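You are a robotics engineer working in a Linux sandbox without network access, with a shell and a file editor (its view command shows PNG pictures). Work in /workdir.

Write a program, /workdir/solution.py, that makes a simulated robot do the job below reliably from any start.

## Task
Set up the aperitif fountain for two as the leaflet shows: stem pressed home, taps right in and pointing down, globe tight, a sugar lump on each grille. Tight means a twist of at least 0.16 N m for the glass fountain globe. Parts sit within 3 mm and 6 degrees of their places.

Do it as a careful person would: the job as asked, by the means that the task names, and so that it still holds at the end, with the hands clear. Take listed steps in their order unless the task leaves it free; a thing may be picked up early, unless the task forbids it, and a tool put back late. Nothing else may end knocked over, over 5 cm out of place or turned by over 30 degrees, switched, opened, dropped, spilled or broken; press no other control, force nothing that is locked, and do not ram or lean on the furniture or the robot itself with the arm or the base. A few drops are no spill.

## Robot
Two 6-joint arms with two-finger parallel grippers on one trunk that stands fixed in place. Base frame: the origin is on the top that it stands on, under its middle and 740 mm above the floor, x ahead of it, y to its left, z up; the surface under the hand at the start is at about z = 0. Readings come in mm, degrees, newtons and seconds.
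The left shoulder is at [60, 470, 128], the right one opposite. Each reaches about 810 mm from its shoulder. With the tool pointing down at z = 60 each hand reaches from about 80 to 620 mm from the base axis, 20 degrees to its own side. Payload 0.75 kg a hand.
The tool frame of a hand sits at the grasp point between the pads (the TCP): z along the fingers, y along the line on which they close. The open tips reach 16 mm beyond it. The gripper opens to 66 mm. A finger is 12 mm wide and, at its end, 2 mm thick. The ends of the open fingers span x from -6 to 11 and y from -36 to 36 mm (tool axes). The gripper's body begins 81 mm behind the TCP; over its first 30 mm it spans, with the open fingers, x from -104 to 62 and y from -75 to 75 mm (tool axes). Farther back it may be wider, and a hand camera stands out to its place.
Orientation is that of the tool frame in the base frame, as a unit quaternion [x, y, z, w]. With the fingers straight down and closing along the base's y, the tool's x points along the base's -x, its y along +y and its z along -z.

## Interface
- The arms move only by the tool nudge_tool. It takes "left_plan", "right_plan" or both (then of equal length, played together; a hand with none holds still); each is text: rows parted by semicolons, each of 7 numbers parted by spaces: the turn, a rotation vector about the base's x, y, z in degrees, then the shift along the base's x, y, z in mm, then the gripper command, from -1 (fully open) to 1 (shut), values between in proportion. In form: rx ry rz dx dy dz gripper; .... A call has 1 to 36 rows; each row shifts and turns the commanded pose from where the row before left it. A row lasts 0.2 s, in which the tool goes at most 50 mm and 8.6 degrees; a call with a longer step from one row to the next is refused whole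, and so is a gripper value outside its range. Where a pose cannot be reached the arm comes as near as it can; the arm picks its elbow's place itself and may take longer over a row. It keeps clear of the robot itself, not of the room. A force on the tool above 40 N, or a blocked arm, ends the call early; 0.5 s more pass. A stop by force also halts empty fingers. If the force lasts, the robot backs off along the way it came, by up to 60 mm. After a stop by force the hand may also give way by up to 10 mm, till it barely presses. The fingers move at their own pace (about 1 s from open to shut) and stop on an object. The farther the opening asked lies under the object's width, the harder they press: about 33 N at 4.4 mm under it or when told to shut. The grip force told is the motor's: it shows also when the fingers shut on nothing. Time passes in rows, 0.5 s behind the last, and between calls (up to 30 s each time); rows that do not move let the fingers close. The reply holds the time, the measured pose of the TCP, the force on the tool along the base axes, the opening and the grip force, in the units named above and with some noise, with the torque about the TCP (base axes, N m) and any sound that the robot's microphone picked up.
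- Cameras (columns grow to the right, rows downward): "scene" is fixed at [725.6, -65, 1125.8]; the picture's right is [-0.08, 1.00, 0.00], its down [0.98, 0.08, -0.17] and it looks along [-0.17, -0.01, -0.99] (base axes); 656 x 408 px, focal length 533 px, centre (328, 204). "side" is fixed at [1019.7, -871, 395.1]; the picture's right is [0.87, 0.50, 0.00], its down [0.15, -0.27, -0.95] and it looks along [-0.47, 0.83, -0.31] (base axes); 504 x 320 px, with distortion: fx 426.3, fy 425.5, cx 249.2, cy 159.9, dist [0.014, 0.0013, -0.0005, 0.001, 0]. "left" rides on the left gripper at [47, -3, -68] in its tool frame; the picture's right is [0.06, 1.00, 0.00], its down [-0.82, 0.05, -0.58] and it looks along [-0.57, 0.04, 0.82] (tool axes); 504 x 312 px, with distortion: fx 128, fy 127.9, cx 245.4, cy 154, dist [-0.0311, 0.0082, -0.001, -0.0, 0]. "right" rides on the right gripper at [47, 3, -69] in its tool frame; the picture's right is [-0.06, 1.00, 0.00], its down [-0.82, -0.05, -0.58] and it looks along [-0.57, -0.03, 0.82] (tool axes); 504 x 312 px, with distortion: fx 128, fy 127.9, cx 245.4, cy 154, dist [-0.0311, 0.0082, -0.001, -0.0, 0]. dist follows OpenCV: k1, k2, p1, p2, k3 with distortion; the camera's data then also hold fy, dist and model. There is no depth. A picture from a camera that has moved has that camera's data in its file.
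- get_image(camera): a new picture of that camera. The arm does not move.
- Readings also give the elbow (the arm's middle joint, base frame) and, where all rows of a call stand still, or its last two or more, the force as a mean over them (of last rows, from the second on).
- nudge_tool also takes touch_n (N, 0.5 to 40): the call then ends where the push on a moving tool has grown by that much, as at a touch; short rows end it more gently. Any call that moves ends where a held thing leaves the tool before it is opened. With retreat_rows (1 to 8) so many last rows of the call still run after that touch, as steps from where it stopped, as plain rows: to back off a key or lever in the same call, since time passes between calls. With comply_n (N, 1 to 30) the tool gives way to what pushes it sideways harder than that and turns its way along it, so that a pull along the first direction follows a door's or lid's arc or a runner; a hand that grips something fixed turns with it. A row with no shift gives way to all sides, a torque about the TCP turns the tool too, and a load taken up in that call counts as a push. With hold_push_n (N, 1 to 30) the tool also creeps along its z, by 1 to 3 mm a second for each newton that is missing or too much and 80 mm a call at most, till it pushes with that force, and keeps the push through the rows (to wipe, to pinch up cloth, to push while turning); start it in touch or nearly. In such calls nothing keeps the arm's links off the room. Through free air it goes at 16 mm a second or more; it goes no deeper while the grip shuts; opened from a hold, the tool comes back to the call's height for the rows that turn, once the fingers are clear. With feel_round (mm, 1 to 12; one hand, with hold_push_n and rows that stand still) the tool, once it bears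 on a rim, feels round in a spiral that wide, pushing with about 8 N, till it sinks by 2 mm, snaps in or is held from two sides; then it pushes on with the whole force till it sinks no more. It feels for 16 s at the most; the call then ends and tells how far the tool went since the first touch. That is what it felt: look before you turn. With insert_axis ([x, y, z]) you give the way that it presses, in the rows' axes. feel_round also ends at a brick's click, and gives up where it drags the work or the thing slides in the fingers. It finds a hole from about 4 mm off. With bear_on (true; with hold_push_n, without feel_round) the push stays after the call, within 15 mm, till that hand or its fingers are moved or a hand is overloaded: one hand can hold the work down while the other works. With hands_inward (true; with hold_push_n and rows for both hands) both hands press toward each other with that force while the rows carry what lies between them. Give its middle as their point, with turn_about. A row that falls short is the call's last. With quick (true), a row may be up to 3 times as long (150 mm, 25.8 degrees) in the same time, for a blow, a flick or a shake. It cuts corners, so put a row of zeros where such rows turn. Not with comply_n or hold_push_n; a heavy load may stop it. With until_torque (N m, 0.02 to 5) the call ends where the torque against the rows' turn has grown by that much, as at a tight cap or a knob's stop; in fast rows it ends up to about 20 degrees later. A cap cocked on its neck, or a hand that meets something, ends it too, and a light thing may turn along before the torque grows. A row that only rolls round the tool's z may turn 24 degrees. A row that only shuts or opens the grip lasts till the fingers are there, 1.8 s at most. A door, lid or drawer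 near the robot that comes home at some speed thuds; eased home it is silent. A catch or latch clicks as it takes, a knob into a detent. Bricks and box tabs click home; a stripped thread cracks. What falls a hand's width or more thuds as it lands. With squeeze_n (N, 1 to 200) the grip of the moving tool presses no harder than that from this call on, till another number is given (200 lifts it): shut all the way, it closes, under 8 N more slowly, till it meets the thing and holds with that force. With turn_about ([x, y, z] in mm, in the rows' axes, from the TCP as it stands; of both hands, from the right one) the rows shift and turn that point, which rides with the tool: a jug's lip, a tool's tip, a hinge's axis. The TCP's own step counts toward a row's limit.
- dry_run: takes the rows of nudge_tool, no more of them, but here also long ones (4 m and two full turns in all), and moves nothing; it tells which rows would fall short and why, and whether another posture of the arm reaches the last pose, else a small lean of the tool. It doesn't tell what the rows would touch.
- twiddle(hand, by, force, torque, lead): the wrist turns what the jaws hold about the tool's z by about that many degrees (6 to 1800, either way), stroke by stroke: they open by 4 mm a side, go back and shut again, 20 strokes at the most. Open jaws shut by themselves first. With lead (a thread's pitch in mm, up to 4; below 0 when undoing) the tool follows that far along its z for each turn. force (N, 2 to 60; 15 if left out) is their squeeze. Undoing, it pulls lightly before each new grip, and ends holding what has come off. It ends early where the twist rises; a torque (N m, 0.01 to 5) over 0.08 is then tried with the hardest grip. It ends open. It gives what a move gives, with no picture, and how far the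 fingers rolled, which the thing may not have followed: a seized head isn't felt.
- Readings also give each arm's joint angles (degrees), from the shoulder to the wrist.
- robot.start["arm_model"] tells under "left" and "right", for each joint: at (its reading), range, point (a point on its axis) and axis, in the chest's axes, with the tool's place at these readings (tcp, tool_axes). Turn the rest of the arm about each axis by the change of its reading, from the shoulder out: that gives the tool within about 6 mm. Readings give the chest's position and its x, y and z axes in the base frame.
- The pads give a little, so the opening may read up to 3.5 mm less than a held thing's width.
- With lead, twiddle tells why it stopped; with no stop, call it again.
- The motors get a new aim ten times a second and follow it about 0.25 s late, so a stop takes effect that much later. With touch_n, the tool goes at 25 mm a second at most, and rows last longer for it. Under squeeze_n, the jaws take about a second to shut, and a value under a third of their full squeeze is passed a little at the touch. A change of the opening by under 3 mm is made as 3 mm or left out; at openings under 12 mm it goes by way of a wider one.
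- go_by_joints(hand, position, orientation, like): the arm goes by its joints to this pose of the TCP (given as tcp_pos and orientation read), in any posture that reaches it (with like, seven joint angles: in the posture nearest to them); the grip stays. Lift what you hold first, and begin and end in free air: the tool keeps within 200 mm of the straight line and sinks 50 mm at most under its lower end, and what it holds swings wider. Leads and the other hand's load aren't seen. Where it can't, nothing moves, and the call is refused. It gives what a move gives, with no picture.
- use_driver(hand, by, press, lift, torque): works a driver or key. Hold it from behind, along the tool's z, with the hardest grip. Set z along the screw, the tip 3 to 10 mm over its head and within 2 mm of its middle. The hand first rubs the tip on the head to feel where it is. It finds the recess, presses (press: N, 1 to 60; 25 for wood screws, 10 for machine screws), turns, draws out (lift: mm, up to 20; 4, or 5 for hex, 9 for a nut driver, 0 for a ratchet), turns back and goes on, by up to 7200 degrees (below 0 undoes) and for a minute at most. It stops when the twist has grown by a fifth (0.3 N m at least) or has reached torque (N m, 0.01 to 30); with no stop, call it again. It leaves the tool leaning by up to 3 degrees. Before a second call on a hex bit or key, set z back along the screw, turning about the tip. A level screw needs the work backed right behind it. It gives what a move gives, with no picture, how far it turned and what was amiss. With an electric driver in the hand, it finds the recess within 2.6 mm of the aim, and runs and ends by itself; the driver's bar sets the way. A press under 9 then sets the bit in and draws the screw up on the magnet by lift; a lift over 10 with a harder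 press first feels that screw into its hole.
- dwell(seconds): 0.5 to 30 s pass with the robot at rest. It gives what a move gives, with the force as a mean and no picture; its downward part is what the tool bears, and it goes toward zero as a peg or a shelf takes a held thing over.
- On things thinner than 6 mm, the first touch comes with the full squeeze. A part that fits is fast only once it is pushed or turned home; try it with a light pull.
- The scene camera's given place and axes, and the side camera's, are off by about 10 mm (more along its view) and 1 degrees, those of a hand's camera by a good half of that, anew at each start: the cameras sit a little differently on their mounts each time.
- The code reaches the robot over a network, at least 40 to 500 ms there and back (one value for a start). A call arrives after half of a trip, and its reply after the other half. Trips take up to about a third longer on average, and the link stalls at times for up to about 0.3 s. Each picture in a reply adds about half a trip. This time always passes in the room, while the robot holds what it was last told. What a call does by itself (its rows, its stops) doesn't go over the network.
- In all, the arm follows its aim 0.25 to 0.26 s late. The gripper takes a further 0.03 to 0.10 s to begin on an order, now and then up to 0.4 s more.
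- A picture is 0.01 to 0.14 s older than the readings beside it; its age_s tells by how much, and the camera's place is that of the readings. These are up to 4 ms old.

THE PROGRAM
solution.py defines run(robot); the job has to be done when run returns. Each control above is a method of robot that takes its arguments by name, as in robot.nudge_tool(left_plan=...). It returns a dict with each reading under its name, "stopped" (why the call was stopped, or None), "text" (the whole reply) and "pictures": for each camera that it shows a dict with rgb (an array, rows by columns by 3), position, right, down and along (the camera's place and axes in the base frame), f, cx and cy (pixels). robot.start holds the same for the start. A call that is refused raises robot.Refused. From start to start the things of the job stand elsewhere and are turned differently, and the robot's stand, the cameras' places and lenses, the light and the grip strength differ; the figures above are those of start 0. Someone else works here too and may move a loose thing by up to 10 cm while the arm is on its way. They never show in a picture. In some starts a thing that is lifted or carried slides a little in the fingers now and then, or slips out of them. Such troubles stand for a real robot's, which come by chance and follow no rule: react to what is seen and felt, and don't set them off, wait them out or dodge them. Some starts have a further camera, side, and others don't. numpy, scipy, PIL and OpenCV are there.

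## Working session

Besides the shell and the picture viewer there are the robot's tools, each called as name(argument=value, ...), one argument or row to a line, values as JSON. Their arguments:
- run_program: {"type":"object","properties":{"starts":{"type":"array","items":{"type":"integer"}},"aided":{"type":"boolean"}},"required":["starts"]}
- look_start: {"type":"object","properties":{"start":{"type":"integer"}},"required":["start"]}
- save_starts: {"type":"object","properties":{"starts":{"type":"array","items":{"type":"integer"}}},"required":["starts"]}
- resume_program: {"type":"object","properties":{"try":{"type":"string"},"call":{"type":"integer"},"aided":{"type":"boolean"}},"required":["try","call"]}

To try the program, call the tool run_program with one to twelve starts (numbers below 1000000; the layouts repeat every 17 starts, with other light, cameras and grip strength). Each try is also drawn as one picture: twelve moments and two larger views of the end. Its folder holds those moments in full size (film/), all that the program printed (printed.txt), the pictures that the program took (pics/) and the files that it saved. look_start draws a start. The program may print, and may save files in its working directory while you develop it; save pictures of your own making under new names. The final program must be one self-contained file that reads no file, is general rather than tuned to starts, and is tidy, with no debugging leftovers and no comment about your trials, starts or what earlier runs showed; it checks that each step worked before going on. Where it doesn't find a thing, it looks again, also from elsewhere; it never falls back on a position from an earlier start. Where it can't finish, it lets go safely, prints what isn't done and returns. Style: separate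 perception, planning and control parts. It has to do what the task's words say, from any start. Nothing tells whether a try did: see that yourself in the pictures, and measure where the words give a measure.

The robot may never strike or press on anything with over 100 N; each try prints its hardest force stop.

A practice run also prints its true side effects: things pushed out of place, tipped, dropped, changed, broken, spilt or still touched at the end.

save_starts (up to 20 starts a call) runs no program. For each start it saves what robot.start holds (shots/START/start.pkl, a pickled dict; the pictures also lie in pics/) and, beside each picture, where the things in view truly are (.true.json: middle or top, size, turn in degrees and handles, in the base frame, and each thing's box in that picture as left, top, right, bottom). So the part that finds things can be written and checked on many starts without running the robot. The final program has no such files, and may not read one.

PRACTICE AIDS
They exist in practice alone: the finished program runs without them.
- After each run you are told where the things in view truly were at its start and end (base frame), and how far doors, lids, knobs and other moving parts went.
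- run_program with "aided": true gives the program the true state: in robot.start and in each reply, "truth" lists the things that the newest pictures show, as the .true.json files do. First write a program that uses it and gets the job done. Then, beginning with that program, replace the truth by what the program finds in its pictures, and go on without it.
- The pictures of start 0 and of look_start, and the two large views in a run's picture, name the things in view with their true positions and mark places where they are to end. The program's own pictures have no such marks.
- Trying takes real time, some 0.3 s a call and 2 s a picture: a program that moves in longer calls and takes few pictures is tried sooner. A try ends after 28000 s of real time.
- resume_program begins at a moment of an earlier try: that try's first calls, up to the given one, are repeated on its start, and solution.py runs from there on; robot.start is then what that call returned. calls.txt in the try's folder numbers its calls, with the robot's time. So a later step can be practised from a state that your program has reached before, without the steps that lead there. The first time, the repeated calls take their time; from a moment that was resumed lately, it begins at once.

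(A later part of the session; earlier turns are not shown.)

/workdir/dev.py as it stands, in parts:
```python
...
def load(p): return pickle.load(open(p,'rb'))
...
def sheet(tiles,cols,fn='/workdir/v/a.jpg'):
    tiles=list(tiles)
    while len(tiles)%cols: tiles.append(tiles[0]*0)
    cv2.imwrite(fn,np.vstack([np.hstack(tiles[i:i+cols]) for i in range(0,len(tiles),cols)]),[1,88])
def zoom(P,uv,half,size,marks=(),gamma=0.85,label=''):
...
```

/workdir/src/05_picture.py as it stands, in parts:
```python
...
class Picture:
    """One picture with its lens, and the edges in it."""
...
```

```bash
cd /workdir; cat dev.py ba.py fit_finger.py crop.py tools_show.py; cat src/kin0.py
```

```text
import glob,pickle,sys,time,json,os
for _f in sorted(glob.glob('/workdir/src/[0-9][0-9]_*.py')): exec(compile(open(_f).read(),_f,'exec'))
np.set_printoptions(precision=2,suppress=True,linewidth=200)
def load(p): return pickle.load(open(p,'rb'))
def start_of(s): return load(f'/workdir/shots/{s}/start.pkl')
def sheet(tiles,cols,fn='/workdir/v/a.jpg'):
    tiles=list(tiles)
    while len(tiles)%cols: tiles.append(tiles[0]*0)
    cv2.imwrite(fn,np.vstack([np.hstack(tiles[i:i+cols]) for i in range(0,len(tiles),cols)]),[1,88])
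def zoom(P,uv,half,size,marks=(),gamma=0.85,label=''):
    size=np.broadcast_to(size,2); k=size[0]/(2*half); M=np.array([[k,0,size[0]/2-uv[0]*k],[0,k,size[1]/2-uv[1]*k]])
    im=cv2.warpAffine(P.rgb[...,::-1],M,tuple(int(s) for s in size),flags=cv2.INTER_CUBIC)
    im=np.ascontiguousarray((255*(np.clip(im,0,255)/255.)**gamma).astype(np.uint8))
    for pts,col in marks:
        for p in np.asarray(pts).reshape(-1,2)@M[:,:2].T+M[:,2]:
            if np.all(np.abs(p)<5000): cv2.circle(im,(int(p[0]*16),int(p[1]*16)),18,col,-1,cv2.LINE_AA,4)
    cv2.putText(im,str(label),(4,16),0,0.5,(0,0,255),1)
    return im
def tcp_read(r,h):
    T=shift(r[h+'_tcp_pos']); T[:3,:3]=Rotation.from_quat(r[h+'_orientation']).as_matrix(); return T
exec(open('/workdir/dev.py').read())
from scipy.spatial import cKDTree
_counts={}; _cur=[None,0]
def sample_count(length,step):
    if _cur[0] is None: return max(1,int(round(length/step)))
    k=(_cur[0],_cur[1]); _cur[1]+=1
    return _counts.setdefault(k,max(1,int(round(length/step))))
def built(fn,par,tag):
    _cur[:]=[tag,0]; s=fn(par); _cur[0]=None; return s
def cem(score,sig,rounds=((6,600),(4,500),(2,400),(1,300)),rng=np.random.default_rng(0)):
    mu=np.zeros(len(sig)); C=np.diag(np.square(sig))
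    for spread,n in rounds:
        for k in range(2):
            S=rng.multivariate_normal(mu,C,n); S[0]=mu; v=score(S,spread); e=S[np.argsort(-v)[:n//15]]
            mu=e.mean(0); C=np.cov(e.T)*1.3+np.diag(np.square(sig))*2e-4
    return mu,score(mu[None],1)[0]
def cam_search(P,bodies,sig,blockers=()):
    E=[(Edges(P,s,T,blockers,4),T) for s,T in bodies]
    pts=np.vstack([apply(T,e.local) for e,T in E]); nn=np.vstack([e.normals for e,T in E])
    def score(S,spread): return P.respond(P.pixels(apply(inverse(nudged(P.pose,S)),pts)),nn,spread).mean(1)
    mu,v=cem(score,sig); P.pose=nudged(P.pose,mu); return v
def adjust(cams,items,poses,builders,pars,free,rounds=((5,2.5),(3,1.5),(2,0.8),(2,0.6)),campri=None,posepri=None,verbose=True):
    """cams: list of lists of pictures sharing one pose; items: (cam idx, picture, kind, pose key or fixed pose, blockers)"""
    names=[(k,n) for k in free for n in free[k]]; keys=list(poses)
    nc=len(cams)*6; no=nc+6*len(keys); N=no+len(names)
    cam0=[c[0].pose.copy() for c in cams]; pose0={k:v.copy() for k,v in poses.items()}; par0={k:dict(v) for k,v in pars.items()}
    for reach,width in rounds:
        _counts.clear(); shapes={k:built(builders[k],pars[k],k) for k in builders}
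        pert={(k,n):built(builders[k],{**pars[k],n:pars[k][n]+0.05},k) for k,n in names}
        data=[]
        for ci,P,kind,key,bl in items:
            T=poses[key] if isinstance(key,str) else key
            b=[(shapes[s] if isinstance(s,str) else s,poses[t] if isinstance(t,str) else t) for s,t in bl]
            e=Edges(P,shapes[kind],T,b)
            if e.count<3: continue
            e.search(reach); eye=apply(inverse(T),place(P.pose)); D={}
            for j,(k,n) in enumerate(names):
                if k==kind:
                    o=pert[k,n].outline(eye)[0]; d,i=cKDTree(o).query(e.local); D[j]=np.where(d[:,None]<0.25,(o[i]-e.local)/0.05,0)
            data.append((ci,e,key,D,kind))
        for it in range(3):
            H=np.zeros((N,N)); g=np.zeros(N); st={}
            for ci,e,key,D,kind in data:
                T=poses[key] if isinstance(key,str) else key
                r,w,W=e.measure(T,width); idx=list(range(6*ci,6*ci+6)); J=[-W@twists(e.picture.pose)]
                if isinstance(key,str): k=keys.index(key); idx+=list(range(nc+6*k,nc+6*k+6)); J.append(W@twists(T))
                for j,d in D.items(): idx.append(no+j); J.append(((d@T[:3,:3].T)*W[:,:3]).sum(1)[:,None])
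                J=np.hstack(J); w=w/0.25; H[np.ix_(idx,idx)]+=J.T@(J*w[:,None]); g[idx]+=J.T@(w*r)
                a=st.setdefault(kind,[0,0,0]); a[0]+=(w*r*r).sum(); a[1]+=w.sum(); a[2]+=len(w)*4
            for i,c in enumerate(cams):
                s=np.array(campri if campri is not None else [10,10,10,4,4,4.]); sl=slice(6*i,6*i+6); H[sl,sl]+=np.diag(1/s**2); g[sl]-=difference(c[0].pose,cam0[i])/s**2
            for i,k in enumerate(keys):
                s=np.array((posepri or {}).get(k,[3,3,3,3,3,3.])); sl=slice(nc+6*i,nc+6*i+6); H[sl,sl]+=np.diag(1/s**2); g[sl]-=difference(poses[k],pose0[k])/s**2
            for j,(k,n) in enumerate(names): H[no+j,no+j]+=1/9; g[no+j]-=(pars[k][n]-par0[k][n])/9
            C=np.linalg.inv(H); x=C@g
            for i,c in enumerate(cams):
                T=nudged(c[0].pose,x[6*i:6*i+6])
                for P in c: P.pose=T
            for i,k in enumerate(keys): poses[k]=nudged(poses[k],x[nc+6*i:nc+6*i+6])
            for j,(k,n) in enumerate(names): pars[k][n]+=x[no+j]
            for ci,e,key,D,kind in data:
                for j,d in D.items(): e.local=e.local+d*x[no+j]
        if verbose: print({k:(round(np.sqrt(a[0]/a[1]),2),round(a[1]/a[2],2)) for k,a in st.items()})
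    if verbose:
        for k in free: print(k,{n:'%.2f~%.2f'%(pars[k][n],np.sqrt(C[no+names.index((k,n)),no+names.index((k,n))])) for n in free[k]})
    return {k:builders[k](pars[k]) for k in builders}
exec(open('/workdir/ba.py').read())
par=dict(tx0=-2.9,tx1=6.5,tz=16,ty=0.3,to=2.3,bx=-23.5,by=7.8,bz=-55,kx=18,ko=23.7,kz=-38,cx=16.5,cz=-52.5,cr=10,co=27,ax=0,ay=2.5,az=-3.3,wx=-18.5,wy=7.7,wz=-56.3,ex=19,fx=-22.6,fy=8.2)
def finger(p,s):
    m=np.array([1,s,1.]); S=Shape(1.0); V=lambda *a:np.array(a)*m
    S.edge(V(p['tx0'],p['ty'],p['tz']),V(p['bx'],p['by'],p['bz']),V(0,-1,0),-X)
    S.edge(V(p['tx1'],p['to'],p['tz']),V(p['kx'],p['ko'],p['kz']),X+Z,V(0,1,0))
    S.edge(V(p['tx0'],p['ty'],p['tz']),V(p['tx1'],p['ty'],p['tz']),V(0,-1,0),Z)
    S.edge(V(p['ax'],p['ay'],p['az']),V(p['wx'],p['wy'],p['wz']),V(0,-1,0),X)
    S.edge(V(p['fx'],p['fy'],-61),V(p['fx'],p['fy'],-72),V(0,-1,0),-X)
    arc=[V(p['cx']+p['cr']*np.cos(a),p['co'],p['cz']+p['cr']*np.sin(a)) for a in np.radians(np.linspace(-40,25,9))]
    for a,b in zip(arc,arc[1:]): S.edge(a,b,X,V(0,1,0))
    T=frame(V(p['cx'],0,p['cz']),V(0,1,0),X); n=len(S.rims)
    rows=[[apply(T,Z*z),T[:3,2],[p['cr'],1,0]] for z in np.arange(20,26.)]; S.limbs=np.array(rows)
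    S.solid(np.array([[0,0,-300],[1,0,-300],[0,1,-300],[0,0,-301.]]))
    o=S.outline
    def outline(eye):
        a,b,c=o(eye); k=~((np.abs(b[:,1])>0.99)&(a[:,2]<p['cz'])); return a[k],b[k],c[k]
    S.outline=outline
    return S.finish()
class Pair:
    def __init__(s,p): s.f=[finger(p,1),finger(p,-1)]
builders={}
L=load('/workdir/runs/007_start0/log.pkl'); groups=[]
def mk(h,pic,r):
    P=Picture(h,pic); P.pose=inverse(tcp_read(r,h))@P.pose; P.gap=r[h+'_finger_gap']; return P
groups=[[mk('right',L[i]['pic'],L[i]['r']) for i in range(0,5)],[mk('left',L[i]['pic'],L[i]['r']) for i in range(7,12)]]
for s in range(1,17):
    d=start_of(s)
    for h in('left','right'): groups.append([mk(h,d['pictures'][h],d)])
def both(gap):
    def f(p):
        a,b=finger(p,1),finger(p,-1); S=Shape(1.0); S.solid(np.array([[0,0,-300],[1,0,-300],[0,1,-300],[0,0,-301.]])); S.finish()
        def outline(eye):
            A=a.outline(eye-Y*gap/2); B=b.outline(eye+Y*gap/2)
            return np.vstack([A[0]+Y*gap/2,B[0]-Y*gap/2]),np.vstack([A[1],B[1]]),np.r_[A[2],B[2]]
        S.outline=outline; return S
    return f
given=[g[0].pose.copy() for g in groups]
for g in groups:
    P=g[0]; P.rgb=255*(P.rgb/255)**0.6; 
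    S=both(P.gap)(par); best=None
    for k in range(3):
        P.pose=given[groups.index(g)]; v=cam_search(P,[(S,np.eye(4))],[6,6,6,.3,.3,.3]); v=cam_search(P,[(S,np.eye(4))],[2,2,2,.3,.3,.3])
        if best is None or v>best[0]: best=(v,P.pose)
    for Q in g: Q.pose=best[1]
class Multi:
    pass
def build_all(p):
    a,b=finger(p,1),finger(p,-1); return a,b
builders={'a':lambda p:finger(p,1),'b':lambda p:finger(p,-1)}
def sym(p):
    a=finger(p,1); o=a.outline
    def outline(eye):
        if eye[1]>500:
            e=(eye-Y*1000)*[1,-1,1]; A=o(e); return A[0]*[1,-1,1]+Y*1000,A[1]*[1,-1,1],A[2]
        return o(eye)
    a.outline=outline; return a
items=[(i,P,'f',shift(Y*P.gap/2) if s>0 else shift(-Y*(P.gap/2+1000)),[]) for i,g in enumerate(groups) for P in g for s in(1,-1)]
pars={'f':par}
adjust(groups,items,{},{'f':sym},pars,{'f':[k for k in par if k not in('bz','kz','az','wz','ex')]},rounds=((6,3),(5,2.5),(3,1.5),(3,1),(2,0.8),(2,0.6)),campri=[8,8,8,.6,.6,.6])
D=np.array([difference(g[0].pose,T) for g,T in zip(groups,given)])
print(D.mean(0),D.std(0)); print(np.array([np.r_[place(g[0].pose),d[3:]] for g,d in zip(groups,D)])[:10])
print(np.array([place(g[0].pose) for g in groups]).std(0))
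t=[]
for g in groups[:2]+groups[5:7]:
    P=g[0]; S=both(P.gap)(par); e=Edges(P,S,np.eye(4)); t.append(zoom(P,(245,215),200,(800,400),[(e.pixels,(0,255,0))],0.7))
sheet(t,2)
import pickle,sys,numpy as np,cv2
def proj(P,X):
    C=np.stack([P['right'],P['down'],P['along']],1); x=(np.array(X,float)-P['position'])@C
    u=x[...,:2]/x[...,2:]; r2=(u**2).sum(-1,keepdims=True); k=P.get('dist',[0]*5)
    return u*(1+k[0]*r2+k[1]*r2*r2)*P['f']+[P['cx'],P['cy']], x[...,2]
def sheet(tiles,cols,fn):
    while len(tiles)%cols: tiles.append(tiles[0]*0)
    cv2.imwrite(fn,np.vstack([np.hstack(tiles[i:i+cols]) for i in range(0,len(tiles),cols)]),[1,90])
def cut(P,uv,half,size,gamma=1.0):
    k=size/(2*half); M=np.array([[k,0,size/2-uv[0]*k],[0,k,size/2-uv[1]*k]])
    im=cv2.warpAffine(P['rgb'][...,::-1],M,(size,size),flags=cv2.INTER_LANCZOS4)
    return (255*(im/255.)**gamma).astype(np.uint8)
if __name__=='__main__':
    L=pickle.load(open(sys.argv[1]+'/log.pkl','rb')); tiles=[]
    for i,e in enumerate(L):
        if e['tag'] in sys.argv[2].split(',') and (len(sys.argv)<7 or e['cam']==sys.argv[6]):
            uv,d=proj(e['pic'],e['thing']['centre'])
            t=cut(e['pic'],uv,float(sys.argv[3])*128/d,int(sys.argv[4]),0.8); cv2.putText(t,str(i),(5,20),0,0.6,(0,0,255),2); tiles.append(t)
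    sheet(tiles,int(sys.argv[5]),'v/a.jpg')
import json,sys
for s in map(int,sys.argv[1:]):
    th={}
    for c in ['scene','side','left','right']:
        try: d=json.load(open(f'shots/{s}/pics/000_{c}.true.json'))
        except: continue
        for t in d['things']:
            th[(t['name'],str(t.get('centre',t.get('top'))))]=t
    print('---',s)
    for t in th.values():
        if 'size' not in t: print('  ',{k:v for k,v in t.items() if k!='box'}); continue
        print('  %-18s'%t['name'][-18:],[int(x) for x in t['centre']],'yaw',int(t['yaw']),'tilt',t['tilt'], t['size'] if t['name'].split()[-1] not in ('plinth','glass','grille','lump','tap','key','stem','globe','leaflet') else '')
import numpy as np, time, pickle
from scipy.spatial.transform import Rotation as Rot
def unit(v):
    v=np.asarray(v,float); return v/np.linalg.norm(v)
def Rx(a): return Rot.from_euler('x',a,degrees=True).as_matrix()
def Ry(a): return Rot.from_euler('y',a,degrees=True).as_matrix()
def Rz(a): return Rot.from_euler('z',a,degrees=True).as_matrix()
SIDE={'left':-1,'right':1}
L1,L2,L3,BEND=305.9,300.0,199.7,11.3
LIM=np.array([[-175,175],[-104,70],[2,178],[-175,175],[-105,126],[-175,175]],float)
def shoulder(h): return np.array([60.,-470.*SIDE[h],127.9])
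def fk(h,q):
    s=SIDE[h]
    R=Rz(s*q[0]); p=shoulder(h)+R@Ry(q[1]+BEND)@[0,0,L1]
    R=R@Ry(q[1]+q[2]); p=p+R@[0,0,L2]
    R=R@Rz(s*q[3])@Ry(q[4])@Rz(s*q[5])
    return p+R@[0,0,L3],R
def ik(h,p,R):
    s=SIDE[h]; w=p-R[:,2]*L3-shoulder(h)
    d=np.linalg.norm(w)
    if d>L1+L2-1: return []
    q0=np.degrees(np.arctan2(w[1],w[0])); r=np.hypot(w[0],w[1])
    a=np.degrees(np.arctan2(r,w[2])); b=np.degrees(np.arccos((L1**2+d*d-L2**2)/(2*L1*d))); c=np.degrees(np.arccos((L2**2+d*d-L1**2)/(2*L2*d)))
    q1=a-b-BEND; q2=a+c-q1
    M=(Rz(q0)@Ry(q1+q2)).T@R
    out=[]
    for sg in (1,-1):
        q4=sg*np.degrees(np.arccos(np.clip(M[2,2],-1,1)))
        q3=np.degrees(np.arctan2(sg*M[1,2],sg*M[0,2])); q5=np.degrees(np.arctan2(sg*M[2,1],-sg*M[2,0]))
        q=np.array([s*q0,q1,q2,s*q3,q4,s*q5])
        if np.all(q>LIM[:,0]) and np.all(q<LIM[:,1]): out.append(q)
    return out
CAMP={'left':np.array([47,-3,-68.]),'right':np.array([47,3,-69.])}
def tool_for_view(h,eye,target,updir):
    al=unit(np.array(target,float)-eye); dn=-np.array(updir,float); dn=unit(dn-al*(dn@al)); rt=np.cross(dn,al)
    C=np.stack([rt,dn,al],1)
    T=np.array([[0,1,0],[-0.82,0,-0.572],[-0.572,0,0.82]]).T
    R=C@T.T; R=Rot.from_matrix(R).as_matrix()
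    return np.array(eye)-R@CAMP[h],R
class Bot:
    def __init__(s,robot):
        s.robot=robot; s.r=robot.start; s.grip={'left':-1,'right':-1}; s.log=[]; s.n=0
    def pose(s,h): return np.array(s.r[h+'_tcp_pos']),Rot.from_quat(s.r[h+'_orientation']).as_matrix()
    def q(s,h): return np.delete(np.array(s.r[h+'_joint angles']),2)
    def rows(s,p0,R0,p1,R1,g,v=40,w=8):
        rv=Rot.from_matrix(R1@R0.T).as_rotvec(degrees=True); d=p1-p0
        n=int(max(1,np.ceil(np.linalg.norm(d)/v),np.ceil(np.linalg.norm(rv)/w)))
        return [np.r_[rv/n,d/n,g]]*n
    def play(s,h,rows,**k):
        for i in range(0,len(rows),36):
            s.r=s.robot.nudge_tool(**{h+'_plan':'; '.join(' '.join('%.3f'%x for x in r) for r in rows[i:i+36])},**k)
            if s.r['stopped']: print('stopped',s.r['stopped']); break
        return s.r
    def move(s,h,p,R,v=40,w=8,**k):
        p0,R0=s.pose(h); t0=time.time(); ts=s.r['t']
        s.play(h,s.rows(p0,R0,np.array(p,float),R,s.grip[h],v,w),**k)
        p1,R1=s.pose(h)
        print(h,'move to',np.round(p),'err',np.round(p1-p,1),np.round(Rot.from_matrix(R1@R.T).as_rotvec(degrees=True),1),'q',s.q(h),'F',s.r[h+'_contact_force'],'%.1fs real %.1fs sim'%(time.time()-t0,s.r['t']-ts))
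    def joints(s,h,p,R):
        qs=ik(h,np.array(p,float),R); t0=time.time(); ts=s.r['t']
        if not qs: print('no ik',p); return False
        q=min(qs,key=lambda q:abs(q[3]))
        try: s.r=s.robot.go_by_joints(hand=h,position=[float(x) for x in p],orientation=[float(x) for x in Rot.from_matrix(R).as_quat()],like=[float(x) for x in np.insert(q,2,0)])
        except s.robot.Refused as e: print('refused',e); return False
        p1,R1=s.pose(h)
        print(h,'joints to',np.round(p),'err',np.round(p1-p,1),np.round(Rot.from_matrix(R1@R.T).as_rotvec(degrees=True),1),'q',s.q(h),s.r['stopped'],'%.1fs real %.1fs sim'%(time.time()-t0,s.r['t']-ts))
        return True
    def pic(s,c,tag=''):
        r=s.robot.get_image(camera=c); P=r['pictures'][c]
        s.log.append(dict(cam=c,tag=tag,pic=P,truth=r.get('truth'),r={k:v for k,v in s.r.items() if k not in('pictures','truth')}))
        return P
    def save(s): pickle.dump(s.log,open('log.pkl','wb'))
class Bot2(Bot):
    def __init__(s,robot):
        Bot.__init__(s,robot); s.cmd={h:s.pose(h) for h in SIDE}
    def move(s,h,p,R,v=40,w=8,quiet=False,**k):
        p0,R0=s.cmd[h]; t0=time.time(); ts=s.r['t']; p=np.array(p,float)
        s.play(h,s.rows(p0,R0,p,R,s.grip[h],v,w),**k); s.cmd[h]=(p,R)
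        p1,R1=s.pose(h)
        if not quiet: print(h,'move to',np.round(p),'err',np.round(p1-p,1),np.round(Rot.from_matrix(R1@R.T).as_rotvec(degrees=True),1),'q',s.q(h),'F',s.r[h+'_contact_force'])
    def qmove(s,h,q1,q0=None,quiet=False):
        q0=s.qcmd(h) if q0 is None else q0
        n=int(max(2,np.ceil(np.abs(q1-q0).max()/3)))
        while True:
            ps=[s.cmd[h]]+[fk(h,q0+(q1-q0)*(i+1)/n) for i in range(n)]
            rows=[np.r_[Rot.from_matrix(b[1]@a[1].T).as_rotvec(degrees=True),b[0]-a[0],s.grip[h]] for a,b in zip(ps,ps[1:])]
            if max(np.linalg.norm(r[:3]) for r in rows)<8.4 and max(np.linalg.norm(r[3:6]) for r in rows)<45: break
            n+=3
        s.play(h,rows); s.cmd[h]=p,R=ps[-1]; p1,R1=s.pose(h)
        if not quiet: print(h,'qmove to',np.round(p),'err',np.round(p1-p,1),np.round(Rot.from_matrix(R1@R.T).as_rotvec(degrees=True),1),'dq',np.round(s.q(h)-q1,1),'F',s.r[h+'_contact_force'])
    def qcmd(s,h):
        qs=ik(h,*s.cmd[h]); q=s.q(h)
        return min(qs,key=lambda a:np.abs(a-q).sum()) if qs else q
HANDPTS=np.array([[x,y,z] for x in(-6,11) for y in(-38,38) for z in(16,)]+[[x,y,-30] for x in(-20,20) for y in(-55,55)]+[[x,y,z] for x in(-104,-50,0,62) for y in(-75,-30,30,75) for z in(-81,-120)]+[[60,y,-55] for y in(-20,20)]+[[x,y,-200] for x in(-45,45) for y in(-45,45)],float)
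def clearance(p,R,things):
    P=HANDPTS@R.T+p; c=P[:,2].min()-8
    for t in things:
        if 'size' not in t:
            d=np.maximum(np.linalg.norm(P[:,:2]-t['centre'][:2],axis=1)-130,P[:,2]-100)
        elif 'leaflet' in t['name']:
            L=(P-t['centre'])@Rz(t['yaw']); d=np.maximum.reduce([np.abs(L[:,0])-215,P[:,2]-270,(-L[:,1]-96+P[:,2]*0.52)*0.88])
        elif 'board' in t['name'] or 'plinth' in t['name']:
            L=(P-t['centre'])@Rz(t['yaw']); d=(np.abs(L)-np.array(t['size'])/2).max(1)
        else:
            r=max(t['size'])/2+5; d=np.maximum(np.linalg.norm(P[:,:2]-t['centre'][:2],axis=1)-r,P[:,2]-min(t['foot_top_z'][1],112))
        c=min(c,d.min())
    return c
def path_clear(h,q0,q1,things): return min(clearance(*fk(h,q0+(q1-q0)*t),things) for t in np.linspace(0,1,14))
def travel(b,h,q1,things,need=14):
    q0=b.qcmd(h)
    if path_clear(h,q0,q1,things)>need: b.qmove(h,q1); return True
    for lift in (12,20,30):
        a=q0-[0,lift,0,0,0,0]; c=q1-[0,lift,0,0,0,0]
        if min(path_clear(h,q0,a,things),path_clear(h,a,c,things),path_clear(h,c,q1,things))>need:
            b.qmove(h,a,quiet=True); b.qmove(h,c,quiet=True); b.qmove(h,q1); return True
    return False
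def survey_poses(h,c,things,n,rng,dist=(95,120)):
    out=[]
    for i in range(3000):
        R=Rz(rng.uniform(0,360))@Ry(180-rng.uniform(0,65))@Rz(rng.uniform(0,360))
        a=np.radians(rng.uniform(0,30)); d=np.array([-np.sin(a),0,np.cos(a)])
        p=np.array(c)-R@(CAMP[h]+d*rng.uniform(*dist))
        qs=[q for q in ik(h,p,R) if abs(q[3])<85 and q[2]>25 and q[1]<62 and 15<q[4]<118 and abs(q[5])<165]
        if qs and clearance(p,R,things)>17: out.append((qs[0],R@d))
        if len(out)>150: break
    if not out: return []
    sel=[min(out,key=lambda o:o[1][2])]
    while len(sel)<n: sel.append(min(out,key=lambda o:max(o[1]@s[1] for s in sel)))
    return sorted([s[0] for s in sel],key=lambda q:q[5])
```

View /workdir/start0/pics/000_scene.png

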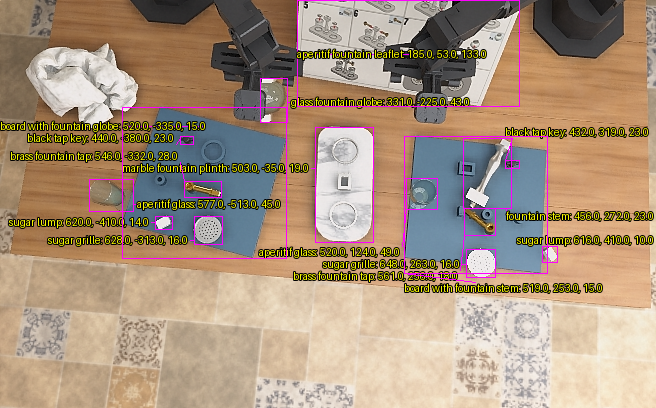

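View /workdir/start0/pics/000_side.png

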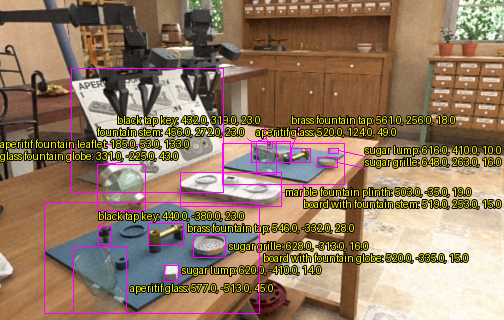

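View /workdir/start0/pics/000_left.png

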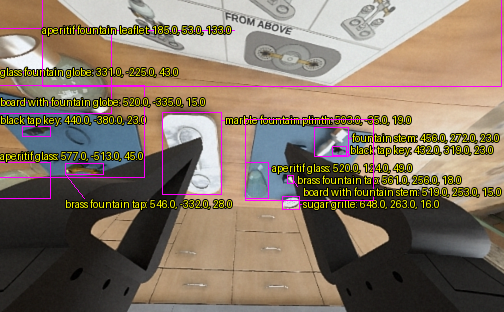

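```bash
cd /workdir; python3 tools_show.py 0 3; cat shots/0/pics/000_scene.true.json | head -c 2500; ls runs/004_start3 runs/004_start3/film | head -40
```

```text
--- 0
  le fountain plinth [503, -35, 19] yaw 3 tilt 0 
  aperitif glass     [577, -513, 45] yaw -8 tilt 14 
  sugar grille       [628, -313, 16] yaw 164 tilt 0 
  sugar lump         [620, -410, 14] yaw 123 tilt 0 
  brass fountain tap [546, -332, 28] yaw -100 tilt 1 
  black tap key      [440, -380, 23] yaw -89 tilt 0 
  aperitif glass     [520, 124, 49] yaw 52 tilt 0 
  sugar grille       [648, 263, 16] yaw 133 tilt 0 
  sugar lump         [616, 410, 10] yaw 39 tilt 16 
  brass fountain tap [561, 256, 18] yaw 51 tilt 15 
  black tap key      [432, 319, 23] yaw 96 tilt 0 
  fountain stem      [456, 272, 23] yaw 65 tilt 92 
  ass fountain globe [331, -225, 43] yaw -145 tilt 55 
  f fountain leaflet [185, 53, 133] yaw 85 tilt 0 
  ith fountain globe [520, -335, 15] yaw 80 tilt 0 
  with fountain stem [519, 253, 15] yaw 88 tilt 0 
--- 3
  le fountain plinth [447, 36, 19] yaw -12 tilt 0 
  aperitif glass     [512, -185, 49] yaw 60 tilt 0 
  sugar grille       [639, -171, 16] yaw 79 tilt 0 
  sugar lump         [595, -369, 14] yaw 131 tilt 0 
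  brass fountain tap [537, -297, 28] yaw -90 tilt 1 
  black tap key      [516, -478, 8] yaw -10 tilt 96 
  aperitif glass     [493, 183, 49] yaw 4 tilt 0 
  sugar grille       [618, 289, 16] yaw 176 tilt 0 
  sugar lump         [589, 454, 11] yaw 140 tilt 22 
  brass fountain tap [484, 411, 18] yaw -60 tilt 15 
  black tap key      [577, 334, 16] yaw 103 tilt 96 
  fountain stem      [404, 315, 20] yaw 100 tilt 89 
  ass fountain globe [391, -180, 60] yaw 124 tilt 0 
   {'name': 'striped t-shirt', 'centre': [326.0, -576.0, 31.0], 'corners': [[229.0, -540.0, 17.0], [318.0, -688.0, 49.0], [424.0, -550.0, 13.0], [351.0, -462.0, 3.0]], 'top_z': 96.0, 'own_corners': [[292.0, -548.0, 2.0], [350.0, -559.0, 1.0], [412.0, -544.0, 1.0], [278.0, -613.0, 1.0]], 'lies_open': 0.2, 'neck': [390.0, -595.0, 19.0]}
  f fountain leaflet [193, -32, 133] yaw 91 tilt 0 
  with fountain stem [514, 305, 15] yaw 87 tilt 0 
{"time_s": 0.0, "things": [{"name": "marble fountain plinth", "centre": [503.0, -35.0, 19.0], "size": [250.0, 120.0, 38.0], "yaw": 3.0, "tilt": 0, "foot_top_z": [0.0, 38.0], "box": [315, 127, 373, 242]}, {"name": "aperitif glass", "centre": [577.0, -513.0, 45.0], "size": [52.0, 52.0, 82.0], "yaw": -8.0, "tilt": 14, "foot_top_z": [-1.0, 91.0], "box": [89, 179, 133, 211]}, {"name": "sugar grille", "centre": [628.0, -313.0, 16.0], "size": [58.0, 58.0, 16.0], "yaw": 164.0, "tilt": 0, "foot_top_z": [8.0, 24.0], "box": [194, 216, 222, 244]}, {"name": "sugar lump", "centre": [620.0, -410.0, 14.0], "size": [27.0, 18.0, 12.0], "yaw": 123.0, "tilt": 0, "foot_top_z": [8.0, 20.0], "box": [155, 216, 172, 229]}, {"name": "brass fountain tap", "centre": [546.0, -332.0, 28.0], "size": [76.0, 20.0, 33.0], "yaw": -100.0, "tilt": 1, "foot_top_z": [10.0, 45.0], "box": [184, 181, 221, 197]}, {"name":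 "black tap key", "centre": [440.0, -380.0, 23.0], "size": [28.0, 16.0, 30.0], "yaw": -89.0, "tilt": 0, "foot_top_z": [8.0, 38.0], "box": [180, 136, 193, 144]}, {"name": "aperitif glass", "centre": [520.0, 124.0, 49.0], "size": [52.0, 52.0, 82.0], "yaw": 52.0, "tilt": 0, "foot_top_z": [8.0, 90.0], "box": [406, 178, 437, 209]}, {"name": "sugar grille", "centre": [648.0, 263.0, 16.0], "size": [58.0, 58.0, 16.0], "yaw": 133.0, "tilt": 0, "foot_top_z": [8.0, 24.0], "box": [466, 249, 495, 277]}, {"name": "sugar lump", "centre": [616.0, 410.0, 10.0], "size": [27.0, 18.0, 12.0], "yaw": 39.0, "tilt": 16, "foot_top_z": [0.0, 20.0], "box": [542, 246, 557, 262]}, {"name": "brass fountain tap", "centre": [561.0, 256.0, 18.0], "size": [76.0, 20.0, 33.0], "yaw": 51.0, "tilt": 15, "foot_top_z": [-8.0, 43.0], "box": [464, 208, 495, 235]}, {"name": "black tap key", "centre": [432.0, 319.0, 23.0], "size": [28.0, 16.0, 30.0], "yaw": 96.0, "tilt": 0, "foot_top_z": [8.0, 38.0], "box": [505, 160, 519, 168]}, {"name": "fountain stem", "centre": [456.0, 272.0, 23.0], "size": [44.0, 34.0, 167.0], "yaw": 65.0, "tilt": 92, "foot_top_z": [4.0, 43.0], "box": [463, 138, 511, 208]}, {"name": "glass fountain globe", "centre": [331.0, -225.0, 43.0], "size": [97.0, 98.0, 104.0], "yaw": -145.0, "tilt": 55, "foot_top_z": [-38.0, 124.0], "box": [260, 78, 287, 122]}, {"name": "aperitif fountain leaflet", "centre": [185.0, 53.0, 133.0], "size": [420.0, 193.0, 265.0], "yaw": 85.0, "tilt": 0, "foot_top_z": [0.0, 265.0], "box": [297, 0, 519, 106]}, {"name": "board with fountain globe", "centre": [520.0, -335.0, 15.0], "sizruns/004_start3:
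calls.txt
film
film.png
log.pkl
pics
printed.txt
solution.py

runs/004_start3/film:
00_0s.png
01_41s.png
02_101s.png
03_142s.png
04_188s.png
05_249s.png
06_333s.png
07_409s.png
08_461s.png
09_492s.png
10_528s.png
11_597s.png
```

```bash
cd /workdir; python3 -c "
import pickle
L=pickle.load(open('runs/004_start3/log.pkl','rb'))
for i,e in enumerate(L): print(i,e['cam'],e['tag'],end=' | ')
print(); print(L[2].keys())
"; python3 crop.py runs/004_start3 plinth,stem 110 380 4 left; ls runs/003_start16/pics | head -30
```

```text
0 scene  | 1 side  | 2 left plinth | 3 left plinth | 4 left plinth | 5 left plinth | 6 left plinth | 7 left plinth | 8 left plinth | 9 left glass | 10 left glass | 11 scene  | 12 side  | 13 left glass | 14 left glass | 15 scene  | 16 side  | 17 left grille | 18 scene  | 19 side  | 20 left grille | 21 scene  | 22 side  | 23 left grille | 24 scene  | 25 side  | 26 left grille | 27 scene  | 28 side  | 29 left lump | 30 scene  | 31 side  | 32 left lump | 33 left lump | 34 scene  | 35 side  | 36 left lump | 37 scene  | 38 side  | 39 left key | 40 left key | 41 left key | 42 scene  | 43 side  | 44 left key | 45 left stem | 46 left stem | 47 left stem | 48 left stem | 49 left stem | 50 scene  | 51 side  | 52 left stem | 53 left stem | 54 scene  | 55 side  | 56 right plinth | 57 scene  | 58 side  | 59 right plinth | 60 right plinth | 61 right plinth | 62 scene  | 63 side  | 64 right plinth | 65 scene  | 66 side  | 67 right plinth | 68 right plinth | 69 right glass | 70 scene  | 71 side  | 72 right glass | 73 right glass | 74 right glass | 75 scene  | 76 side  | 77 right lump | 78 right lump | 79 right lump | 80 right lump | 81 right tap | 82 scene  | 83 side  | 84 right tap | 85 right tap | 86 right tap | 87 scene  | 88 side  | 89 right tap | 90 scene  | 91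 side  | 92 right tap | 93 scene  | 94 side  | 95 right tap | 96 right key | 97 scene  | 98 side  | 99 right key | 100 scene  | 101 side  | 102 right key | 103 right key | 104 right globe | 105 scene  | 106 side  | 107 right globe | 108 right globe | 109 right globe | 110 right globe | 111 right globe | 112 right globe | 
dict_keys(['cam', 'tag', 'pic', 'truth', 'r', 'thing', 'qcmd'])
000_left.json
000_left.png
000_right.json
000_right.png
000_scene.json
000_scene.png
000_side.json
000_side.png
002_left.json
002_left.png
005_left.json
005_left.png
007_left.json
007_left.png
009_left.json
009_left.png
012_left.json
012_left.png
014_left.json
014_left.png
016_left.json
016_left.png
019_left.json
019_left.png
021_left.json
021_left.png
023_left.json
023_left.png
```

View /workdir/v/a.jpg

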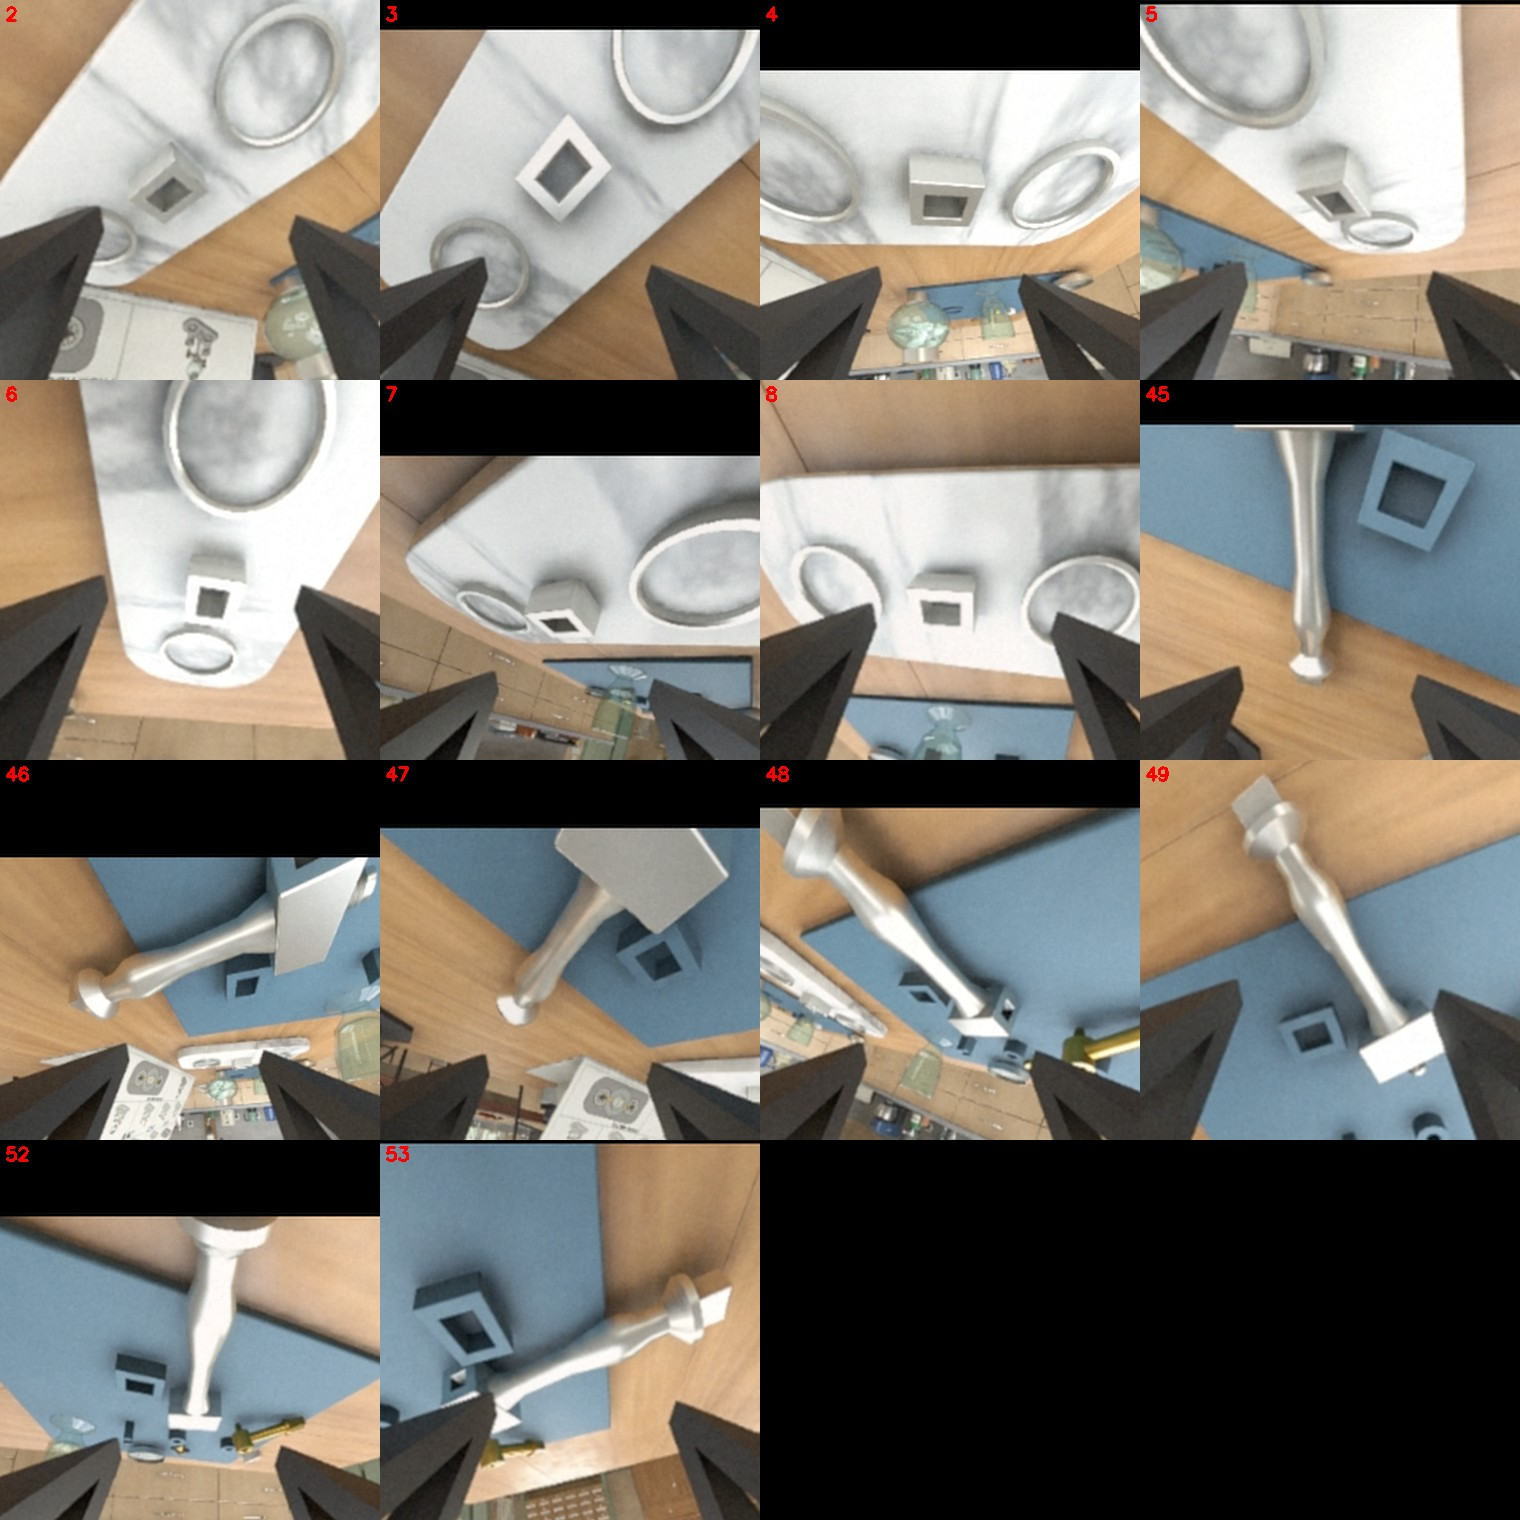

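```bash
cd /workdir; cat > t1.py <<'E'
exec(open('/workdir/dev.py').read())
L=load('/workdir/runs/007_start0/log.pkl')
t=[]
for i in (0,2,7,9):
    P=Picture('x',L[i]['pic']); t.append(zoom(P,(252,200),252,(1008,480),[],0.5,i))
sheet(t,2)
E
python3 t1.py
```

```text
(no output)
```

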